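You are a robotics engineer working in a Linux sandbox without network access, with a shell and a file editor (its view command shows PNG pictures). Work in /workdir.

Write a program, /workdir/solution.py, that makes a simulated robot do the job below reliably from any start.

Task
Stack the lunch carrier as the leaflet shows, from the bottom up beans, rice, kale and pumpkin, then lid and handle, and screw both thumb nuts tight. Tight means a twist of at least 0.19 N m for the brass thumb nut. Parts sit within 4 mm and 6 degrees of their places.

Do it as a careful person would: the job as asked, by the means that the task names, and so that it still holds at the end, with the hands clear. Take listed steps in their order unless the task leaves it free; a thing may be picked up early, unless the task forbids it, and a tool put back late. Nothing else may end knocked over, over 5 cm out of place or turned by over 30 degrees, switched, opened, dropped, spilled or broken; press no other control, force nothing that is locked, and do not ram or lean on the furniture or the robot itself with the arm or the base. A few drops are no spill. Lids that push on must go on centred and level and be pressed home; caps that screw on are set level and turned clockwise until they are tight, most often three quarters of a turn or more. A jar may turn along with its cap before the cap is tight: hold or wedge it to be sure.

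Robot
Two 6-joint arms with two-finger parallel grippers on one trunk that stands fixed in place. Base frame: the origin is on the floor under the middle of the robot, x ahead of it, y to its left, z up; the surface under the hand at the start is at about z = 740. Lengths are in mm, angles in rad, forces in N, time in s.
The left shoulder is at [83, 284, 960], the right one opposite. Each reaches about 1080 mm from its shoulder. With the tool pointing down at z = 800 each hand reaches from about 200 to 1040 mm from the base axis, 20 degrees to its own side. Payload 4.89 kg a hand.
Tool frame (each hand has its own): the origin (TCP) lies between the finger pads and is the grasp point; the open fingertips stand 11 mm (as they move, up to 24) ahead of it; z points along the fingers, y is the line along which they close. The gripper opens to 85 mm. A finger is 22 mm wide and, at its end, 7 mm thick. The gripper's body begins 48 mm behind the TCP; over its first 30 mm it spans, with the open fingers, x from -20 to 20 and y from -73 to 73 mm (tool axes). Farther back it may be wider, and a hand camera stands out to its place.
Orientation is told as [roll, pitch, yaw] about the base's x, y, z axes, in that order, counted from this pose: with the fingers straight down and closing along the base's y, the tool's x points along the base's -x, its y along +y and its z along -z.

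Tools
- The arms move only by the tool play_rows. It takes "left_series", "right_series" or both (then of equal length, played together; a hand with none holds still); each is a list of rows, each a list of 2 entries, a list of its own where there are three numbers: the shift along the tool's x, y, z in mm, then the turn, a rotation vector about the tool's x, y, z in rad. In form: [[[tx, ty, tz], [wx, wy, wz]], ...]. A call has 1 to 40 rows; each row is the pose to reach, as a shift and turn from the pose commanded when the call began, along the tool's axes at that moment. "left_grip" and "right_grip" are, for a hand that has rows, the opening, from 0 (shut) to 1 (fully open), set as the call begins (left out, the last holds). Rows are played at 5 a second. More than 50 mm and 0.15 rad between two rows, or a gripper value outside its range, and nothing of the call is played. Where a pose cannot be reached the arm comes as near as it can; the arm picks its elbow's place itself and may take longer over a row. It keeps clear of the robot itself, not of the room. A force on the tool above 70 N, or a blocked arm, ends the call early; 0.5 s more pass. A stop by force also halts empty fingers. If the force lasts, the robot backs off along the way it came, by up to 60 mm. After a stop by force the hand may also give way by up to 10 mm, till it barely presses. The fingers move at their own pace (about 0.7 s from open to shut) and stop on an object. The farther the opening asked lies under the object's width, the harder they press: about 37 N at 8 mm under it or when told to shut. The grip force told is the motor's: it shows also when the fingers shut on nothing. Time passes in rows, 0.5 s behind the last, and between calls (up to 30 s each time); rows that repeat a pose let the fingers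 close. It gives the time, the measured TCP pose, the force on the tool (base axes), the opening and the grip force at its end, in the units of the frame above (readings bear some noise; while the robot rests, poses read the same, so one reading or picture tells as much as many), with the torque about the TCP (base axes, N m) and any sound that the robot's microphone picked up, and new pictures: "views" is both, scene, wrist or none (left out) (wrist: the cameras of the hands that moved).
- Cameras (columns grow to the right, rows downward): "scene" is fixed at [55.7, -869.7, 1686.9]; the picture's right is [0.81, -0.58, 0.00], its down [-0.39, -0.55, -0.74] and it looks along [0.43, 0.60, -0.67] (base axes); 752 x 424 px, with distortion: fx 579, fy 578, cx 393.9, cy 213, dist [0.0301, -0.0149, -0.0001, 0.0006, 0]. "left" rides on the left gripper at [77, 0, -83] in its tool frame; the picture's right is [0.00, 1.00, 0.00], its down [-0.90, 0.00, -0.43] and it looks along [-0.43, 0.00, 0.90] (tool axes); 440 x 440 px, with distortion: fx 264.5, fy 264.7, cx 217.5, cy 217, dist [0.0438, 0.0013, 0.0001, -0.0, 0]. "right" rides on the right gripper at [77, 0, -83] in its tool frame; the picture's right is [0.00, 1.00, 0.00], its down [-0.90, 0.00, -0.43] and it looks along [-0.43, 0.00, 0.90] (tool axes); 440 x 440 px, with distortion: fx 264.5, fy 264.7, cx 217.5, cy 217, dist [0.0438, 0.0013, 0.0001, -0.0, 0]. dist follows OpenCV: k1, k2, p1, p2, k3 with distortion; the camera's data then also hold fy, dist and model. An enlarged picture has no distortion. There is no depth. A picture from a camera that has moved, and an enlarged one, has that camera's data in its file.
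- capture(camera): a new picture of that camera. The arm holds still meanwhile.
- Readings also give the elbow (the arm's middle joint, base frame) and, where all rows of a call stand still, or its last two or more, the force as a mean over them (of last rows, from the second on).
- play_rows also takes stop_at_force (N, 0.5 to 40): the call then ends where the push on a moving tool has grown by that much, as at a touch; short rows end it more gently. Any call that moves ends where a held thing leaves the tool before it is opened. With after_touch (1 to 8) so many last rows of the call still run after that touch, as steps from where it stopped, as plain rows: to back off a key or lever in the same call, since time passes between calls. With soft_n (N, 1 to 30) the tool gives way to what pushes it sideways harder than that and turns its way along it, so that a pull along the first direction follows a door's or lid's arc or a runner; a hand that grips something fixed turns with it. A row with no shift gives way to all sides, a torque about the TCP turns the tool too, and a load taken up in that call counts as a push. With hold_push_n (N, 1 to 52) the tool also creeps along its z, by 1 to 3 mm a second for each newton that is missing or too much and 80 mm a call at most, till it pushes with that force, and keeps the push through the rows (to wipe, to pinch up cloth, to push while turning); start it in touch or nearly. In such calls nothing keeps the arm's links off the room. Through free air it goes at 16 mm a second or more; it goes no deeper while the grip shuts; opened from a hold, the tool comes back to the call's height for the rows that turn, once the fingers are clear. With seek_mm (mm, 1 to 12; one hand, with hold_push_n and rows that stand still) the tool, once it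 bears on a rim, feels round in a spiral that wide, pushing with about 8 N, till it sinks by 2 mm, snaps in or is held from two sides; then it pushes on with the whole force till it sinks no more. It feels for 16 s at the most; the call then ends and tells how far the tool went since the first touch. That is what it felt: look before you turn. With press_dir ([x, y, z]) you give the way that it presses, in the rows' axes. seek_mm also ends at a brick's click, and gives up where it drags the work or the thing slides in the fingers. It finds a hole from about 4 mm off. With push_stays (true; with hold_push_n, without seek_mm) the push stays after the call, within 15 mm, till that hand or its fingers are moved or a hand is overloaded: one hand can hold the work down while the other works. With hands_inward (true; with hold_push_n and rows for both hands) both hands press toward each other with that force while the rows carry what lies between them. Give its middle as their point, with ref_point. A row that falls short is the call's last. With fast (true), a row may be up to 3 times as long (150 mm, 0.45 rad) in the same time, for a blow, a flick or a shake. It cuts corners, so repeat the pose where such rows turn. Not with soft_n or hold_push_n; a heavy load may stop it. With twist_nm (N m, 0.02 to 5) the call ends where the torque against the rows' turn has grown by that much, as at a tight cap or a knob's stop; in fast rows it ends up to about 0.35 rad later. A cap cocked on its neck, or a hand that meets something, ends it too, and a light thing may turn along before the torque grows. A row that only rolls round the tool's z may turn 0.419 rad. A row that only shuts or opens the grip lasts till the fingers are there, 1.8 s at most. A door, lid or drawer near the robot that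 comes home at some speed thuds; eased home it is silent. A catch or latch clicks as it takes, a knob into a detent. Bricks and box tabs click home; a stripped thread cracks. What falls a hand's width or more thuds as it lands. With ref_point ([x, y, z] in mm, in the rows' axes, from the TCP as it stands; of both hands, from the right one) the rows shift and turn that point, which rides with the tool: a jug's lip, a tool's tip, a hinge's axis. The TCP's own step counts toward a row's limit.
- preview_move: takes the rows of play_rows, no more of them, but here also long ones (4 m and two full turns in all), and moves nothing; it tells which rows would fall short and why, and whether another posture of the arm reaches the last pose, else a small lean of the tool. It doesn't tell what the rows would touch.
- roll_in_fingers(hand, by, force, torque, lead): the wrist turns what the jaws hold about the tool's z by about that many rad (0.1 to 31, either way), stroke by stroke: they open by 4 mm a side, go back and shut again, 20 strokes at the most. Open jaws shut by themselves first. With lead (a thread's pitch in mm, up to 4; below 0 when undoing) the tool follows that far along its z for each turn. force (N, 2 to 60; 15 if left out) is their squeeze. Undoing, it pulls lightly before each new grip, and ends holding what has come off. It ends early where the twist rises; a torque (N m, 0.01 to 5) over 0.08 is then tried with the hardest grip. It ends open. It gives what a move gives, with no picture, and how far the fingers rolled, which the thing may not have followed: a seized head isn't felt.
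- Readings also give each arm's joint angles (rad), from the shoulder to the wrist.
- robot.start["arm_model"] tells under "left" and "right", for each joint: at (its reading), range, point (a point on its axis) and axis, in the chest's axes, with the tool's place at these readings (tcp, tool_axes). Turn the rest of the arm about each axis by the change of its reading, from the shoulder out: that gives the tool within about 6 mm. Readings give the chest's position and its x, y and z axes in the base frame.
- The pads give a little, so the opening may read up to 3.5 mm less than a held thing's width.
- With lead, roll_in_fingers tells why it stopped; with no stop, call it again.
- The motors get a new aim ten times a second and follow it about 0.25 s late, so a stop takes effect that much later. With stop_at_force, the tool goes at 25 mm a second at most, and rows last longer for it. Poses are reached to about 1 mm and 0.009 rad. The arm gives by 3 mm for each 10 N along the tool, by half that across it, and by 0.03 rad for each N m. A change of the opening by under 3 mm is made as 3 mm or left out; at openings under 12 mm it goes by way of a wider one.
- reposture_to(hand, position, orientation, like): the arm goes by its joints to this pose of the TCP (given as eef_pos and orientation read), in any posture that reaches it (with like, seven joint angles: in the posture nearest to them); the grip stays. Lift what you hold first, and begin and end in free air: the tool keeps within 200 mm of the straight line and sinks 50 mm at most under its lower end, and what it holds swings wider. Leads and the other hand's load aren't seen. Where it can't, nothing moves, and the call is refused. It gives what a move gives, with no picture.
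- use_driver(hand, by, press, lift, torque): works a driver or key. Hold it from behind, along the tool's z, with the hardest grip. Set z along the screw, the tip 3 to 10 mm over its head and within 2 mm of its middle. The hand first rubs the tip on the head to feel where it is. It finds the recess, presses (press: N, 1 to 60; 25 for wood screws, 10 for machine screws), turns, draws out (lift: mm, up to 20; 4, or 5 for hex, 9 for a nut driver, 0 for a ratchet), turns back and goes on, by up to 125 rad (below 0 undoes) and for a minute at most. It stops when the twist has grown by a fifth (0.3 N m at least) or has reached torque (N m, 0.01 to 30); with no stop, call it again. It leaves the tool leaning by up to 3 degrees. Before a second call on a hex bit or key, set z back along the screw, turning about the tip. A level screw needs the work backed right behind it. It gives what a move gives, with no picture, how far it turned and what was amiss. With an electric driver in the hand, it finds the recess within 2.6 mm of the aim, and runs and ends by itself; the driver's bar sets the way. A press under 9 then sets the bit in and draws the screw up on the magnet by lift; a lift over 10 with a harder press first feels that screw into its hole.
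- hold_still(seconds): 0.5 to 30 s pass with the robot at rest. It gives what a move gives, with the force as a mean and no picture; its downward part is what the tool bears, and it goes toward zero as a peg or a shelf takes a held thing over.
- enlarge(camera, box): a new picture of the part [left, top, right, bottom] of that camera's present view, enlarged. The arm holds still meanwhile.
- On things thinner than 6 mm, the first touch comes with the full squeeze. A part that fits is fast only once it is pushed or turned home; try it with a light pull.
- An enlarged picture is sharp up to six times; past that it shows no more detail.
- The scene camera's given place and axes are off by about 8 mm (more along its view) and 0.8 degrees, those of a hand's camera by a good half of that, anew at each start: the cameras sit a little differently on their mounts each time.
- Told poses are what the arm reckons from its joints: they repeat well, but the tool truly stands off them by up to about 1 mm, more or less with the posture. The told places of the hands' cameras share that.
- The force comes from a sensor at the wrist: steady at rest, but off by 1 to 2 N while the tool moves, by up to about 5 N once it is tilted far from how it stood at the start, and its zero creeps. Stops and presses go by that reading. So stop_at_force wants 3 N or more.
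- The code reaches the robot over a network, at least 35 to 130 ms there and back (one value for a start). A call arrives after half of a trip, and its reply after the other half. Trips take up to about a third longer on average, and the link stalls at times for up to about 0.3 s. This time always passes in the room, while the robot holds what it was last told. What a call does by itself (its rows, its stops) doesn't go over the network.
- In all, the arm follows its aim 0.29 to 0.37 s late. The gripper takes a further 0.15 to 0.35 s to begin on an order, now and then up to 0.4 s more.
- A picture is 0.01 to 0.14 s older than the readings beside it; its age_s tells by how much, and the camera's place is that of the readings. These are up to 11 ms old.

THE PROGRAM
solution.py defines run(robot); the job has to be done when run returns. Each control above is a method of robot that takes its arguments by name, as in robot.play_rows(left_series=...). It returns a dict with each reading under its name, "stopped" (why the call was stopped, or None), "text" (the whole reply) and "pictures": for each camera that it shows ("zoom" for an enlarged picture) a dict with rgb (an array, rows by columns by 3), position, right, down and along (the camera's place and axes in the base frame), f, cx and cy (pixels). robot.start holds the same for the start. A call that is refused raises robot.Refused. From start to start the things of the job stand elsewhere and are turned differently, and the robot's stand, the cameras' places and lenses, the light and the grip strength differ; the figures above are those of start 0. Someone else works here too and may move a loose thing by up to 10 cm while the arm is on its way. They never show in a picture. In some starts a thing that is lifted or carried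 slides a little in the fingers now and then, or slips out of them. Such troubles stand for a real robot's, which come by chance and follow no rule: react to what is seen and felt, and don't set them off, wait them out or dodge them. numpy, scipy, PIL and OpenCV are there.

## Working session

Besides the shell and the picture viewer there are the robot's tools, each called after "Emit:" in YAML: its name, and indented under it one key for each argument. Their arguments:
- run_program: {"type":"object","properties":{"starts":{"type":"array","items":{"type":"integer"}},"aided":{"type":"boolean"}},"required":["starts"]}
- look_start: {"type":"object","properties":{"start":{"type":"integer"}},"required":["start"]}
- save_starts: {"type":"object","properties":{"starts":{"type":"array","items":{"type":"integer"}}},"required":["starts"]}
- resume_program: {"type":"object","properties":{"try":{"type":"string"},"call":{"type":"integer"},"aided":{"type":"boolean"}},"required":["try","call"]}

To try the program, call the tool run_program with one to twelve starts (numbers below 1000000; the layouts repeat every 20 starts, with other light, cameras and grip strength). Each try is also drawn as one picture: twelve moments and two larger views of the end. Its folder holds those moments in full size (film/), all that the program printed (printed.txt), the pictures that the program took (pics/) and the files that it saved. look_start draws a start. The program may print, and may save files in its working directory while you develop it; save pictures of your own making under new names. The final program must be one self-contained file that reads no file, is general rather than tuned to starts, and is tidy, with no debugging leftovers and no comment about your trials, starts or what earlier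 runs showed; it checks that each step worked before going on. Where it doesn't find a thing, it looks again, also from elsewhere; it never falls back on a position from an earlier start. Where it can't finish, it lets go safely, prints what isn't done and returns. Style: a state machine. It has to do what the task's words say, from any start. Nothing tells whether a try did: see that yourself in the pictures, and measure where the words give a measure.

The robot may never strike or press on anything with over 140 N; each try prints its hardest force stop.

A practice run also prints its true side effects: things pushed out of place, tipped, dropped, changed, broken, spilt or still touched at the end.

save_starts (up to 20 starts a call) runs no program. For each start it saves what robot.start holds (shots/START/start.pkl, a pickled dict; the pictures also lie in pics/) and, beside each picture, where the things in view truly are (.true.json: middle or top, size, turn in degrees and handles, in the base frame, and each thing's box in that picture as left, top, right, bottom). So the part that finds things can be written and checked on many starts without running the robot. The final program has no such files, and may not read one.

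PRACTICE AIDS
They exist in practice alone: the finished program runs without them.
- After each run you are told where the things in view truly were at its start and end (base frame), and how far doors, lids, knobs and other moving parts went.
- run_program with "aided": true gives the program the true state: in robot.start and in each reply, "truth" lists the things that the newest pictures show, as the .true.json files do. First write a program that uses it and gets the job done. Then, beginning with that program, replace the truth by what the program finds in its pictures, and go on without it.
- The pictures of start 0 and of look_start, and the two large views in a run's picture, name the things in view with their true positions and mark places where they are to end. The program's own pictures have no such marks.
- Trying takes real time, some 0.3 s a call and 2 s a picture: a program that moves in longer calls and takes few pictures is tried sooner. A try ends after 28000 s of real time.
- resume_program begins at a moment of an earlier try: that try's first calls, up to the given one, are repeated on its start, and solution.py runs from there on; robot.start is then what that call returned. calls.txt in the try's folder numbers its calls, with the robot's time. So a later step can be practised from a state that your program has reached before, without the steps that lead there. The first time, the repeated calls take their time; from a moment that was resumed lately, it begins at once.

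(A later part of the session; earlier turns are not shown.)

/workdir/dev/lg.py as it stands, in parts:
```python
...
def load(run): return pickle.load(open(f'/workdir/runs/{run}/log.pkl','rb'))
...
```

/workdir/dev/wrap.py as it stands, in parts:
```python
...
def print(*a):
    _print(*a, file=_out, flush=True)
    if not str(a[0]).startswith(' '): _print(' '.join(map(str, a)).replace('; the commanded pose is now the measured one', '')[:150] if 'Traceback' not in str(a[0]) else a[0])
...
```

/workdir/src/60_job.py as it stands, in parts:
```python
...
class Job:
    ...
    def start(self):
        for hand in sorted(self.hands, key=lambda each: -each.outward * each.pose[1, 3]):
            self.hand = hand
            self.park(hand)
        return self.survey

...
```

```bash
cd /workdir && cat src/50_hand.py
```

```text
# ---------------------------------------------------------------- one arm

CARRY_HEIGHT = 1050.0       # of the TCP, where anything that it holds passes over the carrier
WRIST = (0, 0, -242)        # in the tool frame


class Setback(Exception):
    """A step didn't work out; the message says how."""


class Hand:
    """An arm with its gripper and camera. Poses are those of the tool, in the base frame."""

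    def __init__(self, robot, side):
        self.robot, self.side = robot, side
        self.outward = 1 if side == 'left' else -1
        self.base = np.add(robot.start['chest position'], robot.start['arm_model'][side]['point'][0])
        self.mid_yaw = -0.3 * self.outward  # the middle of the wrist's range
        self.mount = CAMERA_MOUNT
        self.lens = robot.start['pictures'][side]
        self.load = []                      # the solids that it holds, in the tool frame
        self.yielding = np.zeros(3)         # the shift to make before the next stroke
        self.note(robot.start)

    def note(self, reply):
        """Take over this arm's readings from a reply."""
        def read(name):
            return reply[f'{self.side}_{name}']

        turn = Rotation.from_euler('xyz', read('orientation')).as_rotvec()
        self.pose = rigid(read('eef_pos'), turn) @ pointing_down(0, 0, 0)
        self.force = np.array(read('contact_force'), float)
        self.twist = float(read('moment')[2])
        self.gap = float(read('finger_gap'))
        return reply

    def spare_reach(self, pose):
        """How much farther out the arm could hold the tool, at this height and lean."""
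        x, y, z = apply(pose, WRIST) - self.base
        return math.hypot(math.sqrt(max(817 ** 2 - z ** 2, 0)) + 100, 134) - math.hypot(x, y)

    def wrist_turn(self, pose):
        return abs(wrapped(yaw_of(pose) - self.mid_yaw))

    def within_reach(self, pose):
        """The pose, drawn in as far as the arm's reach demands."""
        inward = self.base[:2] - pose[:2, 3]
        return shifted(pose, *inward / np.linalg.norm(inward) * max(0, 12 - self.spare_reach(pose)))

    def backed_off(self, pose, way):
        return self.within_reach(pose @ rigid((0, 0, -way)))

    def at_height(self, pose, z):
        """The upright pose over that one, within reach."""
        return self.within_reach(pointing_down(*pose[:2, 3], z, yaw_of(pose)))

    def bulk(self, pose, opening):
        """Balls (middles, radii) that enclose fingers, gripper, camera and wrist at that pose."""
        balls = [(0, side * (opening / 2 + 5), z, 12) for side in (-1, 1) for z in (10, -10, -30)]
        balls += [(0, y, z, 24) for y in (-52, -26, 0, 26, 52) for z in (-68, -95)]
        balls += [(0, 0, z, 48) for z in (-130, -170, -210)] + [(77, 0, -95, 30), (45, 0, -110, 30)]
        balls = np.array(balls, float)
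        out = np.r_[pose[:2, 3] - self.base[:2], 0]
        length = np.linalg.norm(out)
        ahead = apply(upright(0, 0, 0, self.outward * math.asin(134 / length)), out / length)
        aside = self.outward * np.cross((0, 0, 1), ahead)
        wrist = [apply(pose, WRIST) - back * ahead + side * aside
                 for back, side in ((0, 0), (50, 0), (100, -40), (100, 0), (100, 45), (100, 90), (100, 134), (150, 134))]
        return np.r_[apply(pose, balls[:, :3]), wrist], np.r_[balls[:, 3], [48] * len(wrist)]

    def clearance(self, pose, opening, solids):
        middles, radii = self.bulk(pose, opening)
        return min((solid.distance_to(middles) - radii).min() for solid in solids)

    def play(self, rows, opening=None, **options):
        """Play rows (poses relative to the present one); tells why they were stopped, if so."""
        options[f'{self.side}_series'] = [[row[:3, 3].tolist(), turn_of(row).tolist()] for row in rows]
        if opening is not None:
            options[f'{self.side}_grip'] = min(1.0, opening / 85.0)
        return self.note(self.robot.play_rows(**options))['stopped']

    def rows_to(self, goal, pace):
        """A straight, gently starting and ending path; the wrist never turns through its dead sector."""
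        start = self.pose
        yaws = [wrapped(yaw_of(pose), self.mid_yaw) for pose in (start, goal)]
        tilts = [turn_of(inverse(pointing_down(0, 0, 0, yaw)) @ pose) for yaw, pose in zip(yaws, (start, goal))]
        way = np.linalg.norm(goal[:3, 3] - start[:3, 3])
        turn = abs(yaws[1] - yaws[0]) + np.linalg.norm(tilts[1] - tilts[0])
        count = math.ceil(max(way / pace, turn / 0.13, 0.1))
        speeds = [1.0] * count if count < 3 else [0.4] + [1.0] * count + [0.4]
        rows = []
        for share in np.cumsum(speeds) / sum(speeds):
            place, yaw, tilt = (a + share * (b - a) for a, b in ((start[:3, 3], goal[:3, 3]), yaws, tilts))
            rows.append(inverse(start) @ pointing_down(*place, yaw) @ rigid(turn=tilt))
        return rows

    def go(self, goal, pace=40.0, opening=None, **options):
        """Move to a pose, by pace mm a row at most; tells why it was stopped, if so."""
        while True:
            rows = self.rows_to(goal, pace)
            stopped = self.play(rows[:22], opening, **options)
            if stopped or len(rows) <= 22:
                return stopped

    def travel(self, goal, opening=None):
        """A move through free air, which has to arrive."""
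        stopped = self.go(goal, 28.0 if self.load else 45.0, opening)
        if stopped or np.linalg.norm(self.pose[:3, 3] - goal[:3, 3]) > 12:
            raise Setback(f'the {self.side} hand did not arrive ({stopped or "out of reach"})')

    def settle(self, goal, within=0.3):
        """Arrive, and take out what error is left."""
        self.travel(goal)
        for _ in range(3):
            error = inverse(goal) @ self.pose
            if max(np.linalg.norm(error[:2, 3]), EAR * np.linalg.norm(turn_of(error))) < within:
                break
            self.travel(goal)

    def lower(self, depth, pace, force):
        """Go straight down until something is touched; tells why it stopped, if so."""
        return self.go(shifted(self.pose, dz=-depth), pace, stop_at_force=force)

    def rise(self):
        """Go straight up, as far as the arm's reach allows, to the carrying height."""
        if self.pose[2, 3] < 850 and self.spare_reach(shifted(self.pose, dz=CARRY_HEIGHT - self.pose[2, 3])) < 12:
            self.travel(self.at_height(self.pose, 870))
        if self.pose[2, 3] < CARRY_HEIGHT - 5:
            upright_pose = self.at_height(self.pose, CARRY_HEIGHT)
            self.travel(shifted(self.pose, *(upright_pose[:3, 3] - self.pose[:3, 3])))

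    def set_jaws(self, opening):
        return self.play([np.eye(4)] * 4, opening)

    def regrip(self, yaw, opening):
        """Open and turn back to that yaw for another stroke; gives the force and twist with nothing held."""
        back = wrapped(yaw_of(self.pose) - yaw)
        rows = [rigid(turn=(0, 0, back * k / 4)) for k in (0, 0, 0, 1, 2, 3, 4)]
        self.play(rows + [rigid(self.yielding @ self.pose[:3, :3], (0, 0, back))] * 2, opening)
        self.yielding = np.zeros(3)
        return self.force, self.twist

    def yield_to(self, push):
        """Have the next stroke start nearer to the axis of what is turned, which this side force points to."""
        if np.linalg.norm(push[:2]) > 1.2:
            self.yielding = 0.2 * push * (1, 1, 0)

    def vantage(self, points, yaw, lowest):
        """The pose that has the camera most nearly and closely over the points, with all of them in sight."""
        points = np.asarray(points, float)
        pose = pointing_down(0, 0, lowest, yaw)
        pose = shifted(pose, *(points.mean(0) - (pose @ self.mount)[:3, 3])[:2])
        steps = np.arange(-150, 151, 10)
        shifts = np.array(list(itertools.product(steps, steps, range(0, 161, 20))), float)
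        view = View(self.lens, pose, self.mount, moved(gripper_shape(self.gap) + self.load, pose))
        shown = view.shows((points - shifts[:, None]).reshape(-1, 3), border=12).reshape(len(shifts), -1).mean(1)
        cost = np.linalg.norm(shifts[:, :2], axis=1) + 0.8 * shifts[:, 2] - 5000 * shown
        poses = (shifted(pose, *shifts[k]) for k in np.argsort(cost))
        return next((pose for pose in poses if self.spare_reach(pose) > 12), self.at_height(pose, lowest))

    def look(self, points=None):
        """A view of the given base-frame points, enlarged to fit them, or else the whole picture."""
        width = self.lens['rgb'].shape[1]
        corner, side = np.zeros(2), width
        if points is not None:
            pixels = np.clip(View(self.lens, self.pose, self.mount).project(points)[0], 0, width)
            side = int(np.clip(np.ptp(pixels, axis=0).max() * 1.06 + 8, width / 6 + 1, width))
            corner = np.clip((pixels.min(0) + pixels.max(0) - side) / 2, 0, width - side)
        left, top = (int(value) for value in corner)
        picture = self.robot.enlarge(camera=self.side, box=[left, top, left + side, top + side])['pictures']['zoom']
        self.pose[:3, :3] = (camera_pose(picture) @ inverse(CAMERA_MOUNT))[:3, :3]     # finer than the reading
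        screens = moved(gripper_shape(self.gap) + self.load, self.pose)
        return View(picture, self.pose.copy(), self.mount, screens)
```

```bash
cd /workdir && cat src/60_job.py
```

```text
# ---------------------------------------------------------------- the job

SURVEYS = [[(715, 270, 0.0), (505, 270, 0.0)],          # TCP x, outward y and yaw, round by round
           [(640, 90, 0.0), (620, 450, 0.0), (400, 300, 0.0)],
           [(700, 200, 0.7), (520, 380, -0.7), (430, 120, 0.3)]]
CALIBRATION = [(-1.9, 30, -50, 1040), (-1.0, 10, 60, 1075), (0.0, -25, 0, 1120),     # yaw, x, y off the frame, z
               (0.0, 20, -70, 1050), (1.0, 35, 0, 1030), (1.9, 15, 55, 1060)]
STROKE = 0.6            # rad to either side, within which the fingers clear the handle
ROUND_NUT = 35.5        # the opening between two strokes
FREE_STROKES = 24       # take a nut to just above the handle
SNUG, TIGHT, AIM = 0.08, 0.21, 0.27      # N m; TIGHT is the 0.19 asked for plus the sensor's noise
PATIENCE = 12           # setbacks with one part


class Job:
    """A state machine: each state is a method that does one step, checks it and returns the next state."""

    def __init__(self, robot):
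        self.robot = robot
        self.hands = [Hand(robot, 'left'), Hand(robot, 'right')]
        self.hand = None            # the one at work; the other is parked
        self.frame = None           # the carrier's pose
        self.lying = {}             # name: pose of each loose part, as last seen
        self.stacked = []
        self.grip = None            # the tool's pose in the present part's frame, as planned
        self.held = None            # the present part's pose in the tool frame, while it is held
        self.views = []
        self.rounds = 0             # of the survey, since it last found what it sought
        self.setbacks = 0           # with the present part
        self.misses = 0             # setbacks with the present grip
        self.strokes = 0            # given to the present nut
        self.turns = [PARTS[k] for k in (-1, -2, -1, -2, -1)]       # the nuts, as they are yet to be tightened
        self.twists = {}            # name: the twist that a nut has last borne

    def run(self):
        state = self.start
        while state:
            try:
                state = state()
            except (Setback, self.robot.Refused) as setback:
                print(f'{self.part.name}: {setback}')
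                self.setbacks += 1
                if state == self.finish:
                    return
                state = self.finish if state == self.give_up else self.recover if self.setbacks <= PATIENCE else self.give_up

    @property
    def part(self):
        """The part at hand: the next to be stacked, or else the next nut to be tightened."""
        return (PARTS[len(self.stacked):] + self.turns + PARTS[-1:])[0]

    @property
    def holding(self):
        return self.held is not None and abs(self.hand.gap - self.part.kind.width) < 3

    # ------------------------------------------------------------ helpers

    def park(self, hand):
        hand.rise()
        beside = 0 if self.frame is None else hand.outward * self.frame[1, 3] + 350
        hand.travel(pointing_down(340, hand.outward * max(430, beside), 1180))

    def work_with(self, hand):
        if self.hand not in (None, hand):
            self.park(self.hand)
        self.hand = hand
        return hand

    def let_go(self, opening):
        self.hand.set_jaws(opening)
        self.held, self.hand.load = None, []

    def note_stacked(self):
        self.lying.pop(self.part.name, None)
        self.stacked.append(self.part)
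        self.setbacks = self.strokes = 0

    def on_carrier(self, edges=True):
        """The solids of the parts stacked so far, in the carrier's frame."""
        return [solid for part in self.stacked for solid in moved(part.kind.shape, part.seat, edges)]

    def obstacles(self):
        solids = moved(FRAME + self.on_carrier(), self.frame)
        for part in PARTS:
            if part.name in self.lying and part is not self.part:
                solids += moved(part.kind.shape, self.lying[part.name])
        return solids

    def take_stock(self, views, parts):
        """Note where these views show the parts; tells whether they show the present one."""
        for part in parts:
            self.lying.pop(part.name, None)
        for part in parts:
            pose = find(part.kind.shape, part.patches, part.kind.swing, views, [self.frame, *self.lying.values()])
            if pose is not None:
                self.lying[part.name] = pose
        return self.part.name in self.lying

    def choose_grip(self):
        """The hand and the grip that keep farthest from other things and from the arm's limits."""
        kind, solids = self.part.kind, self.obstacles()
        options = []
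        for hand, grip in itertools.product(self.hands, kind.grips):
            pose = self.lying[self.part.name] @ grip
            spare = min(hand.spare_reach(pose), hand.spare_reach(pointing_down(*self.frame[:2, 3], 1020)))
            if spare > 0 and hand.wrist_turn(pose) < 2.3:
                way = [pose, hand.backed_off(pose, 55)] + [hand.at_height(pose, z) for z in (870, 930, 990)]
                room = min(hand.clearance(step, kind.opening, solids) for step in way)
                farthest = hand.bulk(pose, kind.opening)[0][:, 0].max()
                cost = (-4 * min(room, 25) - min(spare, 50) - 0.03 * spare + 0.3 * max(farthest, 880)
                        + 4 * hand.wrist_turn(pose) - 5 * (hand is self.hand))
                options.append((cost, room, hand, grip))
        if not options:
            raise Setback('it lies out of reach')
        _, room, hand, grip = min(options, key=lambda option: option[0])
        if room < 0:
            raise Setback('there is no room to grip it')
        return hand, grip

    def free_place(self):
        """The tool's pose that stands the held part on the table nearby, clear of everything else."""
        hand, solids, best = self.hand, self.obstacles(), (-math.inf, None)
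        heading = yaw_of(hand.pose @ self.held)
        for x, y in itertools.product(range(420, 860, 40), range(-480, 481, 40)):
            place = upright(x, y, TABLE, heading)
            tool = place @ inverse(self.held)
            if hand.spare_reach(tool) > 60 and distance(tool, upright(*hand.base)) > 380:
                room = min(solid.distance_to([(x, y, TABLE + 10)])[0] for solid in solids)
                best = max(best, (min(room, 150) - 0.05 * distance(tool, hand.pose), tool), key=lambda each: each[0])
        return best[1]

    def measure_grip(self):
        """Find how the part sits in the fingers, where it may have slid or swung."""
        hand, kind = self.hand, self.part.kind
        if not self.holding:
            raise Setback('it is no longer in the fingers')
        hand.load = []
        shape = moved(kind.shape, self.held)
        view = hand.look(extent(shape, hand.pose, 5))
        hand.load = shape
        pads = rigid((0, 0, 15))
        shape = moved(shape, inverse(pads))
        slack = (2, 0.7, 2, 0.01, 0.04, 0.03) if kind.swing else (2, 0.7, 2, 0.005, 0.02, 0.001)
        found = fit(shape, hand.pose @ pads, [view], slack, (8, 5, 3, 2, 1.5, 1, 1))
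        if found.match < 0.8:
            starts = [rigid((0, 0, slide), (0, swing, 0)) for slide in (0, 4, 8, 12) for swing in (-0.16, -0.08, 0, 0.08, 0.16)]
            fits = [fit(shape, hand.pose @ pads @ start, [view], slack, (8, 5, 3, 2, 1.5, 1)) for start in starts]
            found = max([found] + fits, key=lambda each: each.match)
        if found.match < 0.5:
            raise Setback('its place in the fingers cannot be made out')
        self.held = inverse(hand.pose) @ found.pose @ inverse(pads) @ self.held
        hand.load = moved(kind.shape, self.held)

    def hover(self, points, yaw, above):
        """Go to where the camera sees these points best, keeping fingers and load above that height."""
        hand = self.hand
        lowest = above + extent(gripper_shape(hand.gap) + hand.load, np.eye(4))[:, 2].max() + 18
        pose = hand.vantage(points, yaw, lowest)
        if distance(hand.pose, pose) > 160:
            hand.rise()
            hand.travel(hand.at_height(pose, max(CARRY_HEIGHT, pose[2, 3])))
        elif hand.pose[2, 3] < lowest - 3:
            hand.travel(shifted(hand.pose, dz=lowest - hand.pose[2, 3]))
        hand.travel(pose)

    def find_carrier(self, yaw):
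        """Search widely for the carrier, from one side after another."""
        hand, whole = self.hand, FRAME + self.on_carrier()
        for turn in (0, 0.8, -0.8):
            around = extent([drum(130, 0, 120)], self.frame)
            self.hover(around, yaw + turn, TABLE + 260)
            view = hand.look()
            found = max((locate(whole, self.frame, [view], STANDING, reach, swing) for reach, swing in ((40, 0.4), (125, 1.2))),
                        key=lambda each: each.match)
            if found.match > GOOD_MATCH:
                self.frame = upright(*found.pose[:2, 3], TABLE, yaw_of(found.pose))
                return
        raise Setback('the carrier is not to be seen')

    def look_at_carrier(self, points, yaw, extra=()):
        """View all of the carrier from where these points of it are seen best; gives the view and its pose in it.

        extra: solids that may be on it besides the parts stacked so far.
        """
        whole = FRAME + self.on_carrier()
        shapes = [whole, whole + list(extra)] if extra else [whole]
        for _ in range(2):
            bounds = extent(shapes[-1], self.frame, 8)
            self.hover(apply(self.frame, points), yaw, bounds[:, 2].max() - 8)
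            view = self.hand.look(bounds)
            found = max((locate(shape, self.frame, [view], (3, 3, 1, 0.004, 0.004, 0.05), 8, 0.1) for shape in shapes),
                        key=lambda each: each.match)
            if found.match > GOOD_MATCH:
                return view, found.pose
            self.find_carrier(yaw)
        raise Setback('the carrier cannot be made out')

    def sight_rods(self, yaw):
        """Correct the carrier's pose by a close look at both rods' tips."""
        tips = [extent(ROD_TIP, upright(x, 0, 0), 4) for x in (EAR, -EAR)]
        view, pose = self.look_at_carrier(np.concatenate(tips), yaw)
        views = [view] + [self.hand.look(apply(pose, 1.5 * tip - 0.5 * tip.mean(0))) for tip in tips]
        found = fit(FRAME + self.on_carrier(edges=False), pose, views, (1.5, 1.5, 1, 0.004, 0.004, 0.02), (6, 4, 2.5, 1.5, 1))
        if found.match < 0.45:
            raise Setback('the rods cannot be made out')
        self.frame = upright(*apply(found.pose, (0, 0, ROD_TOP))[:2], TABLE, yaw_of(found.pose))

    def sight_axis(self, yaw, nut_on):
        """Correct where the present nut's rod stands by a look from above, at its tip or at the nut on it."""
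        axis = upright(self.part.seat[0, 3], 0, 0)
        shape = moved(NUT, upright(0, 0, 180 if self.part in self.stacked else 184)) if nut_on else TOP_EAR
        _, pose = self.look_at_carrier(extent(shape, axis, 4), yaw)
        view = self.hand.look(extent(shape, pose @ axis, 6))
        found = locate(shape, pose @ axis, [view], (1.5, 1.5, 2, 0.001, 0.001, 0.001), 2.5, 0)
        if found.match < 0.45:
            raise Setback('its rod cannot be made out')
        rod = found.pose if nut_on else rod_in_hole(view, found.pose)
        self.frame = upright(*rod[:2, 3], TABLE, yaw_of(pose)) @ inverse(axis)

    def tool_over_seat(self, height):
        """The tool's pose that has the held part level over its seat, with its holes that high over the rods."""
        part, hand = self.part, self.hand
        seat = self.frame @ part.seat
        seat[2, 3] = TABLE + ROD_TOP + height - part.kind.mouth
        if part.kind is NUTS:
            tool = self.nut_pose(STROKE)
            return shifted(tool, *(seat - tool @ self.held)[:3, 3])
        poses = [seat @ upright(0, 0, 0, turn) @ inverse(self.held) for turn in (0, math.pi)]
        return min(poses, key=lambda pose: hand.wrist_turn(pose) - 0.03 * min(hand.spare_reach(pose), 50))

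    def height_over_seat(self):
        return (self.hand.pose @ self.held)[2, 3] - TABLE - self.part.seat[2, 3]

    def nut_pose(self, turn=0.0):
        """The tool's pose on the present nut as it sits on its rod, turned that far from the middle of its stroke."""
        yaw = wrapped(yaw_of(self.frame), self.hand.mid_yaw, math.pi)
        return pointing_down(*(self.frame @ self.part.seat)[:2, 3], TABLE + 207.5, yaw + turn)

    def straddle_nut(self):
        """Bring the open fingers round the present nut on its rod."""
        hand = self.hand
        self.sight_axis(yaw_of(self.nut_pose()), nut_on=True)
        hand.travel(hand.at_height(self.nut_pose(), hand.pose[2, 3]), ROUND_NUT)
        hand.settle(shifted(self.nut_pose(), dz=25))
        if hand.lower(25, 5, 5):
            raise Setback('the fingers met something on their way down')

    def stroke(self, steps=1):
        """Give the nut one clockwise stroke, in so many steps, and stop at the twist aimed for; gives the greatest twist."""
        hand, greatest = self.hand, 0.0
        force, twist = hand.regrip(yaw_of(self.nut_pose(STROKE)), ROUND_NUT)
        rows = [np.eye(4)] * 4
        for _ in range(steps):
            count = math.ceil(3 / steps)
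            hand.play(rows + [rigid(turn=(0, 0, 2 * STROKE / steps * (k + 1) / count)) for k in range(count)], 0)
            if abs(hand.gap - NUTS.width) > 3:
                raise Setback('the fingers find no nut on the rod')
            rows, greatest = [], max(greatest, hand.twist - twist)
            if greatest >= AIM:
                break
        hand.yield_to(hand.force - force)
        return greatest

    # ------------------------------------------------------------ states

    def start(self):
        for hand in sorted(self.hands, key=lambda each: -each.outward * each.pose[1, 3]):
            self.hand = hand
            self.park(hand)
        return self.survey

    def survey(self):
        """Look over the whole table, from new places each round."""
        if self.rounds >= len(SURVEYS):
            print(f'{"the frame" if self.frame is None else self.part.name} is nowhere to be seen')
            return self.give_up
        self.views = []
        for hand in sorted(self.hands, key=lambda each: each is not self.hand):
            self.work_with(hand).rise()
            for x, y, yaw in SURVEYS[self.rounds]:
                hand.travel(hand.at_height(pointing_down(x, hand.outward * y, 0, hand.outward * yaw), 1180), 85)
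                self.views.append((hand, hand.look()))
        self.rounds += 1
        if self.frame is None:
            self.frame = find(FRAME, FRAME_PATCHES, math.pi / 2, [view for _, view in self.views])
            return self.survey if self.frame is None else self.calibrate
        return self.list_parts

    def calibrate(self):
        """Find how each hand's camera sits on its mount, by looking at the empty frame from all round."""
        for hand in sorted(self.hands, key=lambda each: each is not self.hand):
            self.work_with(hand)
            views, pose = [], self.frame
            for yaw, x, y, z in CALIBRATION:
                goal = pointing_down(*self.frame[:2, 3], z, hand.mid_yaw + yaw) @ rigid((-x, -y, 0))
                hand.travel(hand.at_height(goal, z))
                views.append(hand.look(extent(FRAME, pose, 10)))
                if len(views) == 1:
                    pose = locate(FRAME, pose, views, STANDING, 25, 0.15).pose
                pose, _, hand.mount = fit(FRAME, pose, views, (8, 8, 0.02, 0.001, 0.001, 0.03), (10, 7, 5, 3, 2, 1.5, 1),
                                          mount_slack=(4, 4, 4, 0.007, 0.007, 0.007))
                for view in views:
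                    view.mount = hand.mount
            if min(fit(FRAME, pose, [view], STANDING, (1.5, 1)).match for view in views) < GOOD_MATCH:
                hand.mount, self.frame = CAMERA_MOUNT, None
                raise Setback('the looks at the frame do not agree')
            self.frame = upright(*pose[:2, 3], TABLE, yaw_of(pose))
        return self.list_parts

    def list_parts(self):
        for hand, view in self.views:
            view.mount = hand.mount
        if not self.take_stock([view for _, view in self.views], PARTS[len(self.stacked):]):
            return self.survey
        self.rounds = 0
        return self.approach

    def approach(self):
        """Go over the part and see whether it is still there."""
        part = self.part
        if part.name not in self.lying:
            return self.survey
        hand, self.grip = self.choose_grip()
        self.work_with(hand).rise()
        before = self.lying[part.name]
        hand.travel(hand.at_height(before @ self.grip, CARRY_HEIGHT), part.kind.opening)
        if not self.take_stock([hand.look()], [part]):
            return self.survey
        now = self.lying[part.name]
        turn = wrapped(yaw_of(now) - yaw_of(before), 0, math.pi) if part.kind.swing else 0.0
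        self.lying[part.name] = upright(*now[:3, 3], yaw_of(before) + turn)
        return self.pick if distance(now, before) < 12 and abs(turn) < 0.15 else self.approach

    def pick(self):
        """Look once more from close by, then grip the part and lift it."""
        hand, part, kind = self.hand, self.part, self.part.kind
        for _ in range(3):
            before = self.lying[part.name]
            hand.settle(hand.backed_off(before @ self.grip, 55), 1.0)
            view = hand.look(extent(kind.shape, before, 8))
            found = locate(kind.shape, before, [view], STANDING, 6, min(kind.swing, 0.1))
            if found.match < GOOD_MATCH:
                raise Setback('it is not where it was seen')
            self.lying[part.name] = upright(*found.pose[:2, 3], TABLE, yaw_of(found.pose if kind.swing else before))
            if distance(found.pose, before) < 3:
                break
        goal = self.lying[part.name] @ self.grip
        hand.settle(hand.backed_off(goal, 42), 0.5)
        if hand.go(goal, 5, stop_at_force=5):
            raise Setback('the fingers met something on their way down')
        hand.set_jaws(0)
        if abs(hand.gap - kind.width) > 2.5:
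            raise Setback(f'the fingers shut at {hand.gap:.1f} mm')
        self.held, self.misses = inverse(self.grip), 0
        hand.load = moved(kind.shape, self.held)
        hand.travel(hand.within_reach(shifted(hand.pose, dz=60)))
        self.measure_grip()
        hand.rise()
        return self.align

    def align(self):
        """Bring the part's holes right over the rods."""
        hand, part = self.hand, self.part
        yaw = yaw_of(self.tool_over_seat(0))
        if part.kind is NUTS:
            self.sight_axis(yaw, nut_on=False)
        else:
            self.sight_rods(yaw)
        goal = self.tool_over_seat(12)
        if hand.pose[2, 3] > goal[2, 3] + 20:
            hand.travel(shifted(goal, dz=hand.pose[2, 3] - goal[2, 3]))
        hand.travel(goal)
        self.measure_grip()
        hand.settle(self.tool_over_seat(4))
        return self.set_nut if part.kind is NUTS else self.thread

    def thread(self):
        """Lower the part down the rods until it rests on its seat."""
        hand, before = self.hand, self.held
        stopped = hand.lower(10, 2, 3)
        self.measure_grip()
        ends = [(EAR, 0, 0), (-EAR, 0, 0)]
        given = apply(before, ends) - apply(self.held, ends)
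        if stopped or max(np.abs(given[:, :2]).max(), given[:, 2].max()) > 2.5:
            raise Setback('its holes missed the rods')
        stopped = self.height_over_seat() > 8 and hand.lower(self.height_over_seat() - 6, 5, 6)
        if not stopped:
            stopped = hand.lower(self.height_over_seat() + 4, 1.5, 5)
        if self.height_over_seat() > 3:
            raise Setback(f'the hand stopped {self.height_over_seat():.0f} mm short of its seat ({stopped})')
        self.let_go(self.part.kind.opening)
        hand.rise()
        return self.inspect

    def inspect(self):
        """See whether the part sits where it belongs."""
        part = self.part
        seated = moved(part.kind.shape, part.seat)
        view, pose = self.look_at_carrier(extent(seated, np.eye(4)), yaw_of(self.hand.pose), seated)
        self.frame = upright(*pose[:2, 3], TABLE, yaw_of(pose))
        seat = self.frame @ part.seat
        view = self.hand.look(extent(part.kind.shape, seat, 8))
        view.screens += moved(FRAME + self.on_carrier(), self.frame)
        found = locate(part.kind.shape, seat, [view], (2, 2, 3, 0.02, 0.02, 0.03), 4, min(part.kind.swing, 0.05))
        if found.match < GOOD_MATCH or np.linalg.norm((found.pose - seat)[:3, 3]) > (6 if part.kind is NUTS else 4):
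            print(f'{part.name}: it is not on its seat')
            return self.approach
        if part.kind is NUTS:
            return self.regain_nut
        self.note_stacked()
        return self.approach

    def regain_nut(self):
        """Take up the work on a nut that sits on its rod."""
        self.straddle_nut()
        self.hand.regrip(yaw_of(self.nut_pose(STROKE)), ROUND_NUT)
        self.hand.set_jaws(0)
        self.hand.play([rigid(turn=(0, 0, 2 * STROKE * k / 9)) for k in range(1, 10)], hold_push_n=6)
        self.let_go(ROUND_NUT)
        return self.run_down

    def set_nut(self):
        """Set the nut on its rod, and turn it under a light push until it drops onto the thread."""
        hand = self.hand
        hand.lower(14, 1.5, 4)
        for way in (1, -1, 1):
            if not self.holding:
                break
            hand.play([rigid(turn=(0, 0, way * 2 * STROKE * k / 9)) for k in range(1, 10)], hold_push_n=6)
            if self.height_over_seat() < 1.8:
                self.let_go(ROUND_NUT)
                self.strokes = 0
                return self.run_down
        raise Setback('it does not go onto its rod')

    def run_down(self):
        """Turn the nut most of the way down, so that the handle stays level until both nuts are on."""
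        hand = self.hand
        hand.settle(shifted(hand.pose, dz=self.nut_pose()[2, 3] - hand.pose[2, 3]))
        while self.strokes < FREE_STROKES:
            self.stroke()
            self.strokes += 1
            if self.strokes == 10 and not hand.lower(-6, 0.7, 3):
                self.held = inverse(self.nut_pose()) @ self.frame @ self.part.seat
                raise Setback('it comes off with a light pull')
        hand.set_jaws(ROUND_NUT)
        hand.rise()
        self.note_stacked()
        return self.tighten if len(self.stacked) == len(PARTS) else self.approach

    def tighten(self):
        """Tighten the next nut in turn; the very first turn only makes it snug."""
        self.straddle_nut()
        first_turn, twist = not self.twists, 0.0
        for _ in range(0 if self.part.name in self.twists else 20):
            twist = self.stroke()
            if twist >= SNUG:
                break
        twists = [twist]
        while not first_turn and len(twists) < 9 and max(twists) < AIM and sum(each >= TIGHT for each in twists) < 2:
            twists.append(self.stroke(steps=20))
        self.hand.set_jaws(ROUND_NUT)
        self.twists[self.part.name] = max(twists)
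        self.turns.pop(0)
        return self.tighten if self.turns else self.finish

    def put_down(self):
        """Stand the part on the table, to take it afresh."""
        hand, goal = self.hand, self.free_place()
        hand.rise()
        hand.travel(hand.within_reach(shifted(goal, dz=CARRY_HEIGHT - goal[2, 3])))
        hand.travel(shifted(goal, dz=75))
        hand.lower(68, 5, 5) or hand.lower(14, 1.5, 4)
        self.lying[self.part.name] = upright(*(goal @ self.held)[:3, 3], yaw_of(goal @ self.held))
        self.let_go(self.part.kind.opening)
        hand.rise()
        return self.approach

    def recover(self):
        """After a setback: go on with what is still in the fingers, or else get clear and look."""
        hand = self.hand
        if self.holding:
            hand.rise()
            self.misses += 1
            return self.align if self.misses % 3 else self.put_down
        if self.held is not None:
            place = hand.pose @ self.held
            self.lying[self.part.name] = upright(*place[:2, 3], TABLE, yaw_of(place))
        at_carrier = self.frame is not None and distance(hand.pose, self.frame) < 200
        self.let_go(max(hand.gap, ROUND_NUT if self.part.kind is NUTS else self.part.kind.opening))
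        hand.rise()
        if len(self.stacked) == len(PARTS):
            return self.tighten
        return self.inspect if at_carrier else self.approach

    def give_up(self):
        """Leave nothing in the fingers."""
        if self.holding:
            self.put_down()
        self.let_go(max(self.hand.gap, ROUND_NUT))
        return self.finish

    def finish(self):
        """Tell what is left undone, if anything, and take the hands clear."""
        for part in PARTS:
            if part not in self.stacked:
                print(f'Not done: the {part.name} is not in its place.')
            elif part.kind is NUTS and self.twists.get(part.name, 0.0) < TIGHT:
                print(f'Not done: the {part.name} is not known to be tight.')
            elif part.kind is NUTS:
                print(f'The {part.name} bears {self.twists[part.name]:.2f} N m.')
        self.park(self.hand)


def run(robot):
    Job(robot).run()
```

```bash
cd /workdir && cat dev/build.sh dev/wrap.py dev/t3.py dev/lg.py dev/vt.py dev/sum.py; ls runs | tail -30
```

```text
#!/bin/bash
# dev/build.sh [extra files appended]   (no arguments: the final program)
cd /workdir && cat src/*.py "$@" > solution.py && python3 -c "import ast;ast.parse(open('solution.py').read())" && wc -l solution.py


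# ======== development wrapper ========
import pickle, time, traceback
_L = dict(log=[], reply=None, truth=None, state='', clock=0)
_print = print; _out = open('dev.txt', 'w')
def print(*a):
    _print(*a, file=_out, flush=True)
    if not str(a[0]).startswith(' '): _print(' '.join(map(str, a)).replace('; the commanded pose is now the measured one', '')[:150] if 'Traceback' not in str(a[0]) else a[0])
def _say(p): return '(%.1f %.1f %.1f yaw %.1f tilt %.1f %.1f)' % (*p[:3, 3], math.degrees(yaw_of(p)), math.degrees(p[2, 0]), math.degrees(p[2, 1]))
def _true(name, near=None):
    ts = [t for t in _L['truth'] or [] if name in t['name']]
    if not ts: return None
    ps = [upright(*t['centre'][:2], t['foot_top_z'][0], math.radians(t['yaw'])) for t in ts]
    return min(ps, key=lambda p: 0 if near is None else np.linalg.norm((p - near)[:3, 3]))
def _err(pose, name):
    t = _true(name, pose)
    if t is None: return ''
    d = (pose - t)[:3, 3]
    return 'err[%.1f %.1f %.1f %.1f]' % (*d, 0 if 'nut' in name else math.degrees(wrapped(yaw_of(pose) - yaw_of(t), 0, math.pi)))
def _key(part): return [w for w in ('bean', 'rice', 'kale', 'pumpkin', 'lid', 'handle', 'nut') if w in part.name][0]
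def _hook(cls, name, after):
    f = getattr(cls, name)
    def g(self, *a, **k):
        r = f(self, *a, **k); after(self, r, *a, **k); return r
    g.__name__ = name; setattr(cls, name, g)
_fit = fit
def fit(*a, **k):
    r = _fit(*a, **k); _L.setdefault('m', []).append(r.match); return r
def _m():
    m = _L.get('m', []); _L['m'] = []
    return 'm ' + ' '.join('%.2f' % x for x in (m if len(m) < 6 else [m[0], max(m), m[-1]]))
def _snap(job, name):
    d = {k: v for k, v in job.__dict__.items() if k not in ('robot', 'views', 'hands', 'hand', 'stacked', 'turns')}; d['turns'] = len(job.turns)
    hs = [{k: v for k, v in h.__dict__.items() if k not in ('robot', 'load', 'lens')} for h in job.hands]
    _L.setdefault('snaps', {}).setdefault(_L.get('n', 0), (name, pickle.dumps((d, hs, len(job.stacked), job.hand and job.hand.side))))
    _L['lens'] = [{k: v for k, v in h.lens.items() if k in ('rgb', 'f', 'cx', 'cy')} for h in job.hands]
def _restore(robot, run, n):
    snaps, lens = pickle.load(open(f'/workdir/runs/{run}/snaps.pkl', 'rb'))
    name, blob = snaps[n]; d, hs, count, side = pickle.loads(blob)
    job = Job.__new__(Job); job.__dict__.update(d); job.robot = robot; job.views = []; job.hands = []; job.stacked = PARTS[:count]; job.turns = [PARTS[k] for k in (-1, -2, -1, -2, -1)][5 - d['turns']:]
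    reply = robot.hold_still(seconds=0.5)
    for h, l in zip(hs, lens):
        hand = Hand.__new__(Hand); hand.__dict__.update(h); hand.robot = robot; hand.lens = l; hand.load = []; hand.note(reply); job.hands.append(hand)
    job.hand = next((h for h in job.hands if h.side == side), None)
    if job.held is not None: job.hand.load = moved(job.part.kind.shape, job.held)
    _L['job'] = job
    return job, name
def _state(name):
    f = getattr(Job, name)
    def g(self):
        _L['state'] = name; _L['job'] = self; _L['m'] = []
        print(' %5.0f #%d %s %s %s' % (_L['clock'], _L.get('n', 0), name, self.part.name, self.hand.side if self.hand else ''))
        _snap(self, name)
        r = f(self)
        if name == 'calibrate':
            for h in self.hands:
                d = inverse(CAMERA_MOUNT) @ h.mount; print('    mount', np.round(d[:3, 3], 1), np.round(turn_of(d) * 1000, 1))
            print('    frame', _say(self.frame), _err(self.frame, 'frame'), _m())
        if name in ('run_down', 'tighten'): print('    strokes', ' '.join(_L.pop('st', [])), 'grip', _L.get('gf'))
        if name in ('approach', 'inspect'): print('    ', _m())
        return r
    g.__name__ = name; setattr(Job, name, g)
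for _n in [n for n in 'start survey calibrate list_parts approach pick align thread set_nut run_down inspect tighten recover put_down regain_nut finish give_up'.split() if hasattr(Job, n)]: _state(_n)
_hook(Job, 'measure_grip', lambda s, r: print('    held', _say(inverse(s.held) ), 'gap %.1f' % s.hand.gap, _err(s.hand.pose @ s.held, _key(s.part)), _m()))
for _n in ('sight_rods', 'sight_axis', 'find_carrier'): _hook(Job, _n, lambda s, r, *a, **k: print('    carrier', _say(s.frame), _err(s.frame, 'frame'), _m()))
def _stroked(s, r, steps=1):
    h = s.hand; _L.setdefault('st', []).append('%s%.2f/%.0f' % ('S' * (steps > 1), r, np.linalg.norm(h.force[:2])) if r > 0.065 or np.linalg.norm(h.force[:2]) > 3 else '.'); _L['gf'] = _L['reply'].get(h.side + '_grip_force')
_hook(Job, 'stroke', _stroked)
def _played(s, r, rows, *a, **k):
    if _L['state'] == 'tighten' and 0.01 < turn_of(rows[-1])[2] < 0.13 and a == (0,): _L.setdefault('st', []).append('%.0f' % (100 * s.twist))
_hook(Hand, 'play', _played)
_hook(Job, 'choose_grip', lambda s, r: print('    grip', r[0].side, _say(s.lying[s.part.name] @ r[1]), 'spare %.0f' % r[0].spare_reach(s.lying[s.part.name] @ r[1])))
_hook(Hand, 'lower', lambda s, r, *a: print('    lower', np.round(a, 1), 'z %.1f' % s.pose[2, 3], 'F', s.force, (r or '')[:60]))
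def _looked(s, v, *a):
    j = _L.get('job'); p = _L['reply']['pictures']['zoom']
    _L['log'].append(dict(state=_L['state'], part=j.part.name, side=s.side, pic=p, truth=_L['truth'], tool=v.carrier, mount=v.mount, gap=s.gap, held=j.held,
                          frame=j.frame, stacked=len(j.stacked), lying=dict(j.lying), n=_L.get('n')))
_hook(Hand, 'look', _looked)
class _Robot:
    def __init__(self, r): self.r = r; self.start = r.start; self.Refused = r.Refused
    def __getattr__(self, n):
        f = getattr(self.r, n)
        def g(**k):
            r = f(**k); _L['reply'] = r; _L['clock'] = r.get('clock', _L['clock']); _L['n'] = _L.get('n', 0) + 1
            if n == 'enlarge': _L['truth'] = r.get('truth')
            if r.get('stopped') and 'stop_at_force' not in k and 'twist_nm' not in k: print('    STOP', r['stopped'][:150])
            for line in r.get('text', '').split('\n'):
                if any(w in line for w in ('thud', 'crack', 'short')) and n != 'enlarge': print('    TEXT', line[:160])
            return r
        return g
_run = run
def run(robot):
    try: _run(_Robot(robot))
    except Exception: print(traceback.format_exc())
    pickle.dump(_L['log'], open('log.pkl', 'wb')); pickle.dump((_L.get('snaps'), _L.get('lens')), open('snaps.pkl', 'wb'))
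    print('end clock', _L['clock'], 'calls', _L.get('n'), 'pictures', len(_L['log']))


def _run(robot):
    job, name = _restore(robot, '025_start35', 389)
    hand = job.hand; I = np.eye(4)
    first, second = PARTS[-2:]
    def nut_yaw():
        tr = robot.capture(camera=hand.side)['truth']
        t = min((t for t in tr if 'nut' in t['name']), key=lambda t: np.linalg.norm(np.array(t['centre']) - hand.pose[:3, 3]))
        return t['yaw']
    def onto(part):
        job.sight_axis(part, yaw_of(job.nut_pose(part)))
        hand.travel(hand.at_height(job.nut_pose(part), hand.pose[2, 3]), 35.5)
        hand.settle(shifted(job.nut_pose(part), dz=25)); hand.lower(25, 5, 5)
    def back(part):
        b = wrapped(yaw_of(hand.pose) - yaw_of(job.nut_pose(part, STROKE)))
        hand.play([I] * 3 + [rigid(turn=(0, 0, b * k / 4)) for k in (1, 2, 3, 4)], 35.5)
    onto(second); job.screw(second, 0.13, 16); hand.set_jaws(35.5)
    onto(first); job.screw(first, 0.3, 6)
    for n in range(4):
        back(first); z = hand.twist; y0 = nut_yaw(); hand.set_jaws(0); out = []
        for k in range(10):
            hand.play([rigid(turn=(0, 0, 0.12))]); out.append('%.2f/%.1f' % (hand.twist - z, hand.gap))
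        print(' steps', z, ' '.join(out), 'turned', (y0 - nut_yaw()) % 360)
    for n in range(4):
        back(first); y0 = nut_yaw()
        r = hand.note(robot.roll_in_fingers(hand=hand.side, by=1.0, force=60, torque=0.3, **(dict(lead=1.0) if n % 2 else {})))
        print(' roll', [l for l in r['text'].split('\n') if not l.startswith(('left', 'right', 'chest', 'clock'))], 'turned', (y0 - nut_yaw()) % 360, 'yaw %.2f' % (yaw_of(hand.pose) - yaw_of(job.nut_pose(first))))
    for n in range(2):
        back(first); z = hand.twist; y0 = nut_yaw(); hand.set_jaws(0); out = []
        for k in range(10):
            hand.play([rigid(turn=(0, 0, 0.12))]); out.append('%.2f/%.1f' % (hand.twist - z, hand.gap))
        print(' steps', z, ' '.join(out), 'turned', (y0 - nut_yaw()) % 360)
exec(open('/workdir/dev/vt.py').read())
P={p.name:p for p in PARTS}
def load(run): return pickle.load(open(f'/workdir/runs/{run}/log.pkl','rb'))
def view_of(e,load=False):
    scr=gripper_shape(e['gap'])+(moved(P[e['part']].kind.shape,e['held']) if load and e['held'] is not None else [])
    return View(e['pic'],e['tool'],e['mount'],moved(scr,e['tool']))
def inhand(log):
    """entries that are pictures of the held part"""
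    out=[]
    for k,e in enumerate(log):
        if e['held'] is None: continue
        if e['state'] in('pick','thread') or (e['state']=='align' and (k+1==len(log) or log[k+1]['state']!='align')): out.append(e)
    return out
import glob, pickle, sys, time
src = ''.join(open(f).read() for f in sorted(glob.glob('/workdir/src/*.py')))
exec(compile(src, 'src', 'exec'))
from PIL import Image
np.set_printoptions(precision=2, suppress=True, linewidth=200)
def overlay(view, shape, pose, scale=1, col=(255,0,255)):
    im = cv2.resize(view.rgb, None, fx=scale, fy=scale, interpolation=cv2.INTER_CUBIC).copy()
    pts, nrm, w = view.edges_of(shape, pose)
    for u, v in view.project(apply(pose, pts))[0]:
        cv2.circle(im, (int(((u + .5) * scale - .5) * 16), int(((v + .5) * scale - .5) * 16)), 12, col, -1, cv2.LINE_AA, 4)
    return im
def sheet(ims, cols, out='/workdir/v/a.png'):
    w, h = max(i.shape[1] for i in ims), max(i.shape[0] for i in ims)
    M = Image.new('RGB', (w * cols, h * ((len(ims) + cols - 1) // cols)))
    for k, i in enumerate(ims): M.paste(Image.fromarray(i), ((k % cols) * w, (k // cols) * h))
    M.save(out)
def true_pose(truth, name, k=0):
    t = [x for x in truth if name in x['name']][k]
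    return upright(t['centre'][0], t['centre'][1], t['foot_top_z'][0], math.radians(t['yaw']))
def say(p): return '(%.2f %.2f %.2f yaw %.2f tilt %.2f %.2f)' % (*p[:3, 3], math.degrees(yaw_of(p)), math.degrees(p[2,0]), math.degrees(p[2,1]))
def saym(m):
    d = inverse(CAMERA_MOUNT) @ m
    return '%s %s' % (d[:3, 3], turn_of(d) * 1000)
import sys,glob,re
for d in sorted(glob.glob(f'/workdir/runs/{sys.argv[1]}_start*')):
    print('==',d.split('/')[-1])
    for l in open(d+'/dev.txt'):
        if any(re.search(w,l) for w in sys.argv[2:]): print(l.rstrip()[:210])
020_start23
020_start24
020_start31
020_start32
020_start34
020_start36
021_start34
022_start34
023_start34
024_start23
025_start23
025_start34
025_start35
026_start35
027_start23
027_start37
027_start38
027_start39
027_start40
027_start41
028_start42
028_start44
028_start45
028_start46
028_start47
028_start48
028_start49
028_start50
028_start52
028_start53
```

```bash
cd /workdir && for f in runs/0{18,19,20,25,27,28}_start*/dev.txt; do awk -v f=$(echo $f | cut -d/ -f2) '/^ +[0-9]+ (#[0-9]+ )?[a-z_]+ /{st=$0} /left the tool|no longer in the fingers/{ if (st!=last) print f, st, "|", substr($0,1,70); last=st }' $f; done 2>/dev/null | cut -c1-150; ls runs | wc -l
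```

```text
018_start23     94 #52 align bean tin right |     STOP stopped in row 6 (right hand): the held thing left the tool; 
018_start34    106 #60 thread bean tin right |     lower [137.   5.   6.] z 822.6 F [ 1.1  0.  -0.6] stopped in row 5
020_start31    440 #290 align first nut left |     STOP stopped in row 6 (left hand): the held thing left the tool; t
020_start32     78 #40 pick bean tin left |     STOP stopped in row 5 (left hand): the held thing left the tool; t
020_start34     79 #40 pick bean tin right |     STOP stopped in row 5 (right hand): the held thing left the tool; 
020_start34    289 #181 pick lid right |     STOP stopped in row 9 (right hand): the held thing left the tool; 
020_start34    367 #236 align handle right |     STOP stopped in row 11 (right hand): the held thing left the tool;
020_start36     77 #39 pick bean tin right |     STOP stopped in row 10 (right hand): the held thing left the tool;
020_start36    130 #78 align bean tin right | bean tin: it is no longer in the fingers
020_start36    283 #183 pick lid right |     STOP stopped in row 5 (right hand): the held thing left the tool; 
025_start23    109 #60 thread bean tin right |     lower [136.3   5.    6. ] z 898.3 F [-0.2  0.3  0.3] stopped in ro
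025_start23    166 #98 pick kale tin right |     STOP stopped in row 9 (right hand): the held thing left the tool; 
025_start23    306 #186 align lid right |     STOP stopped in row 1 (right hand): the held thing left the tool; 
025_start23    313 #192 pick lid right |     STOP stopped in row 5 (right hand): the held thing left the tool; 
025_start34    221 #130 pick pumpkin tin left |     STOP stopped in row 5 (left hand): the held thing left the tool; t
027_start23    176 #105 pick kale tin right |     STOP stopped in row 5 (right hand): the held thing left the tool; 
027_start23    344 #217 pick handle right |     STOP stopped in row 5 (right hand): the held thing left the tool; 
027_start23    366 #233 pick handle right |     STOP stopped in row 6 (right hand): the held thing left the tool; 
027_start23    404 #259 align handle right |     STOP stopped in row 9 (right hand): the held thing left the tool; 
027_start38    127 #74 pick rice tin left |     STOP stopped in row 5 (left hand): the held thing left the tool; t
027_start38    327 #217 pick handle right |     STOP stopped in row 9 (right hand): the held thing left the tool; 
027_start39    153 #86 pick rice tin left |     STOP stopped in row 5 (left hand): the held thing left the tool; t
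027_start39    294 #174 align pumpkin tin left |     STOP stopped in row 6 (left hand): the held thing left the tool; t
027_start40     74 #39 pick bean tin right |     STOP stopped in row 5 (right hand): the held thing left the tool; 
027_start40    293 #190 pick lid left |     STOP stopped in row 5 (left hand): the held thing left the tool; t
028_start42    562 #341 align second nut left |     STOP stopped in row 8 (left hand): the held thing left the tool; t
028_start45    330 #212 pick handle right |     STOP stopped in row 9 (right hand): the held thing left the tool; 
028_start49    584 #336 align second nut left |     STOP stopped in row 9 (left hand): the held thing left the tool; t
60
```

```bash
cd /workdir && sed -n 1,60p runs/028_start44/dev.txt | cut -c1-160; python3 - <<'E'
import pickle
s=pickle.load(open('/workdir/shots/0/start.pkl','rb'))
print(s['arm_model']['left'])
E
```

```text
     0 #0 start bean tin 
     8 #4 survey bean tin left
    21 #13 calibrate bean tin right
    mount [-1.6  3.1  6.1] [-1.6  2.3 -6.4]
    mount [ 0.2  0.6 -1.3] [-3.1 -3.6 -2.2]
    frame (545.3 -142.9 740.0 yaw 50.4 tilt 0.0 0.0) err[-1.7 0.1 0.0 0.4] m 0.89 0.97 0.89
    64 #38 list_parts bean tin left
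    64 #38 approach bean tin left
    grip right (606.5 -440.7 787.9 yaw 99.0 tilt -0.1 0.0) spare 377
     m 0.98 0.98 0.98
    82 #41 pick bean tin right
    held (0.1 -47.6 47.9 yaw 179.7 tilt 0.0 -0.0) gap 5.3 err[0.3 0.5 -0.6 0.5] m 0.97 0.96 0.96 0.90
    96 #50 align bean tin right
    carrier (546.8 -142.9 740.0 yaw 50.4 tilt 0.0 0.0) err[-0.2 0.1 0.0 0.4] m 0.92 0.92 0.92 0.91
    held (0.3 -47.7 47.8 yaw 179.9 tilt -0.1 -0.1) gap 5.3 err[-0.1 0.2 0.4 0.3] m 0.94
   109 #62 thread bean tin right
    lower [10  2  3] z 943.0 F [ 0.2 -0.2 -1.1] 
    held (0.3 -47.7 47.8 yaw 179.8 tilt -0.1 -0.2) gap 5.3 err[0.2 -0.2 -0.6 0.3] m 0.93
    lower [137.4   5.    6. ] z 805.6 F [ 0.2  0.3 -0.8] 
    lower [9.8 1.5 5. ] z 799.5 F [-0.3 -0.1 -1.1] stopped in row 9 (right hand): the force on the tool changed
   125 #69 inspect bean tin right
     m 0.75 0.99 0.99
   128 #72 approach rice tin right
    grip right (721.3 103.0 788.0 yaw 3.2 tilt -0.0 -0.0) spare 80
     m 0.99 0.99 0.99
   132 #75 pick rice tin right
    held (-0.2 47.7 49.3 yaw -0.1 tilt 0.0 0.2) gap 5.3 err[-0.1 -0.5 -0.7 0.4] m 0.97 0.97 0.97 0.97
   146 #83 align rice tin right
    carrier (546.9 -142.5 740.0 yaw 50.4 tilt 0.0 0.0) err[-0.1 0.5 0.0 0.4] m 0.94 0.94 0.94 0.90
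    held (-0.0 47.6 49.0 yaw -0.2 tilt 0.2 -0.1) gap 5.3 err[0.5 0.0 0.3 0.4] m 0.96
   156 #92 thread rice tin right
    lower [10  2  3] z 944.3 F [ 0.2  0.4 -1.3] 
    held (0.0 47.6 48.9 yaw -0.3 tilt 0.2 -0.3) gap 5.3 err[0.2 0.6 0.1 0.4] m 0.96
    lower [101.1   5.    6. ] z 843.1 F [ 0.2  0.5 -1. ] 
    lower [10.   1.5  5. ] z 837.2 F [-0.1  0.6 -1.1] stopped in row 9 (right hand): the force on the tool changed
   170 #99 inspect rice tin right
     m 0.69 0.98 0.98
   172 #102 approach kale tin right
    grip right (387.4 -402.6 788.0 yaw -60.3 tilt 0.0 -0.0) spare 596
     m 1.00 1.00 1.00
   179 #105 pick kale tin right
kale tin: it is not where it was seen
   182 #107 recover kale tin right
   186 #109 approach kale tin right
    grip right (387.9 -402.3 787.9 yaw -60.2 tilt 0.0 0.0) spare 595
     m 0.96 0.96 0.96
   186 #111 approach kale tin right
    grip right (447.8 -405.7 787.9 yaw -60.5 tilt 0.0 0.0) spare 536
     m 1.00 1.00 0.99
   189 #113 pick kale tin right
    held (-0.3 -47.5 47.9 yaw -0.2 tilt 0.6 -0.1) gap 5.3 err[0.3 -0.1 -0.1 -0.3] m 0.98 0.81 0.98 0.90
   205 #124 align kale tin right
    carrier (547.0 -142.4 740.0 yaw 50.3 tilt 0.0 0.0) err[-0.0 0.6 0.0 0.3] m 0.94 0.94 0.94 0.91
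    held (-0.3 -47.5 47.7 yaw -0.1 tilt 0.5 0.2) gap 5.3 err[0.6 0.1 -0.2 -0.1] m 0.98
   219 #136 thread kale tin right
    lower [10  2  3] z 942.5 F [ 0.2  0.5 -1.4] 
    held (-0.3 -47.5 47.6 yaw -0.2 tilt 0.5 0.3) gap 5.3 err[0.4 -0.2 0.9 0.3] m 0.97
    lower [64.9  5.   6. ] z 877.6 F [ 0.3 -0.2 -1.5] 
    lower [9.9 1.5 5. ] z 871.9 F [-0.4  0.  -1. ] stopped in row 9 (right hand): the force on the tool changed
   231 #142 inspect kale tin right
{'at': [-0.16424, -0.03822, 0.0, 1.91166, 1.87361, 1.57115, -0.16476], 'range': [[-2.96706, 2.96706], [-1.65806, 1.95477], [0.0, 0.0], [0.03491, 2.86234], [-1.15192, 4.76475], [-2.96706, 2.96706], [-3.05433, 3.05433]], 'point': [[60.0, 420.0, 0.0], [82.6, 283.9, 0.0], [82.6, 283.9, 0.0], [45.1, 410.4, 424.7], [414.3, 471.6, 307.9], [435.0, 346.3, 307.9], [533.7, 362.7, 207.9]], 'axis': [[0.0, 0.0, -1.0], [-0.1636, 0.9865, 0.0], [0.0, 0.0, 0.0], [-0.1636, 0.9865, 0.0], [0.1636, -0.9865, 0.0], [0.9865, 0.1636, 0.0002], [-0.0002, -0.0003, 1.0]], 'slides': [False, False, False, False, False, False, False], 'tcp': [533.7, 362.8, 65.9], 'tool_axes': [[-1.0, 0.0005, -0.0002], [0.0005, 1.0, 0.0003], [0.0002, 0.0003, -1.0]]}
```

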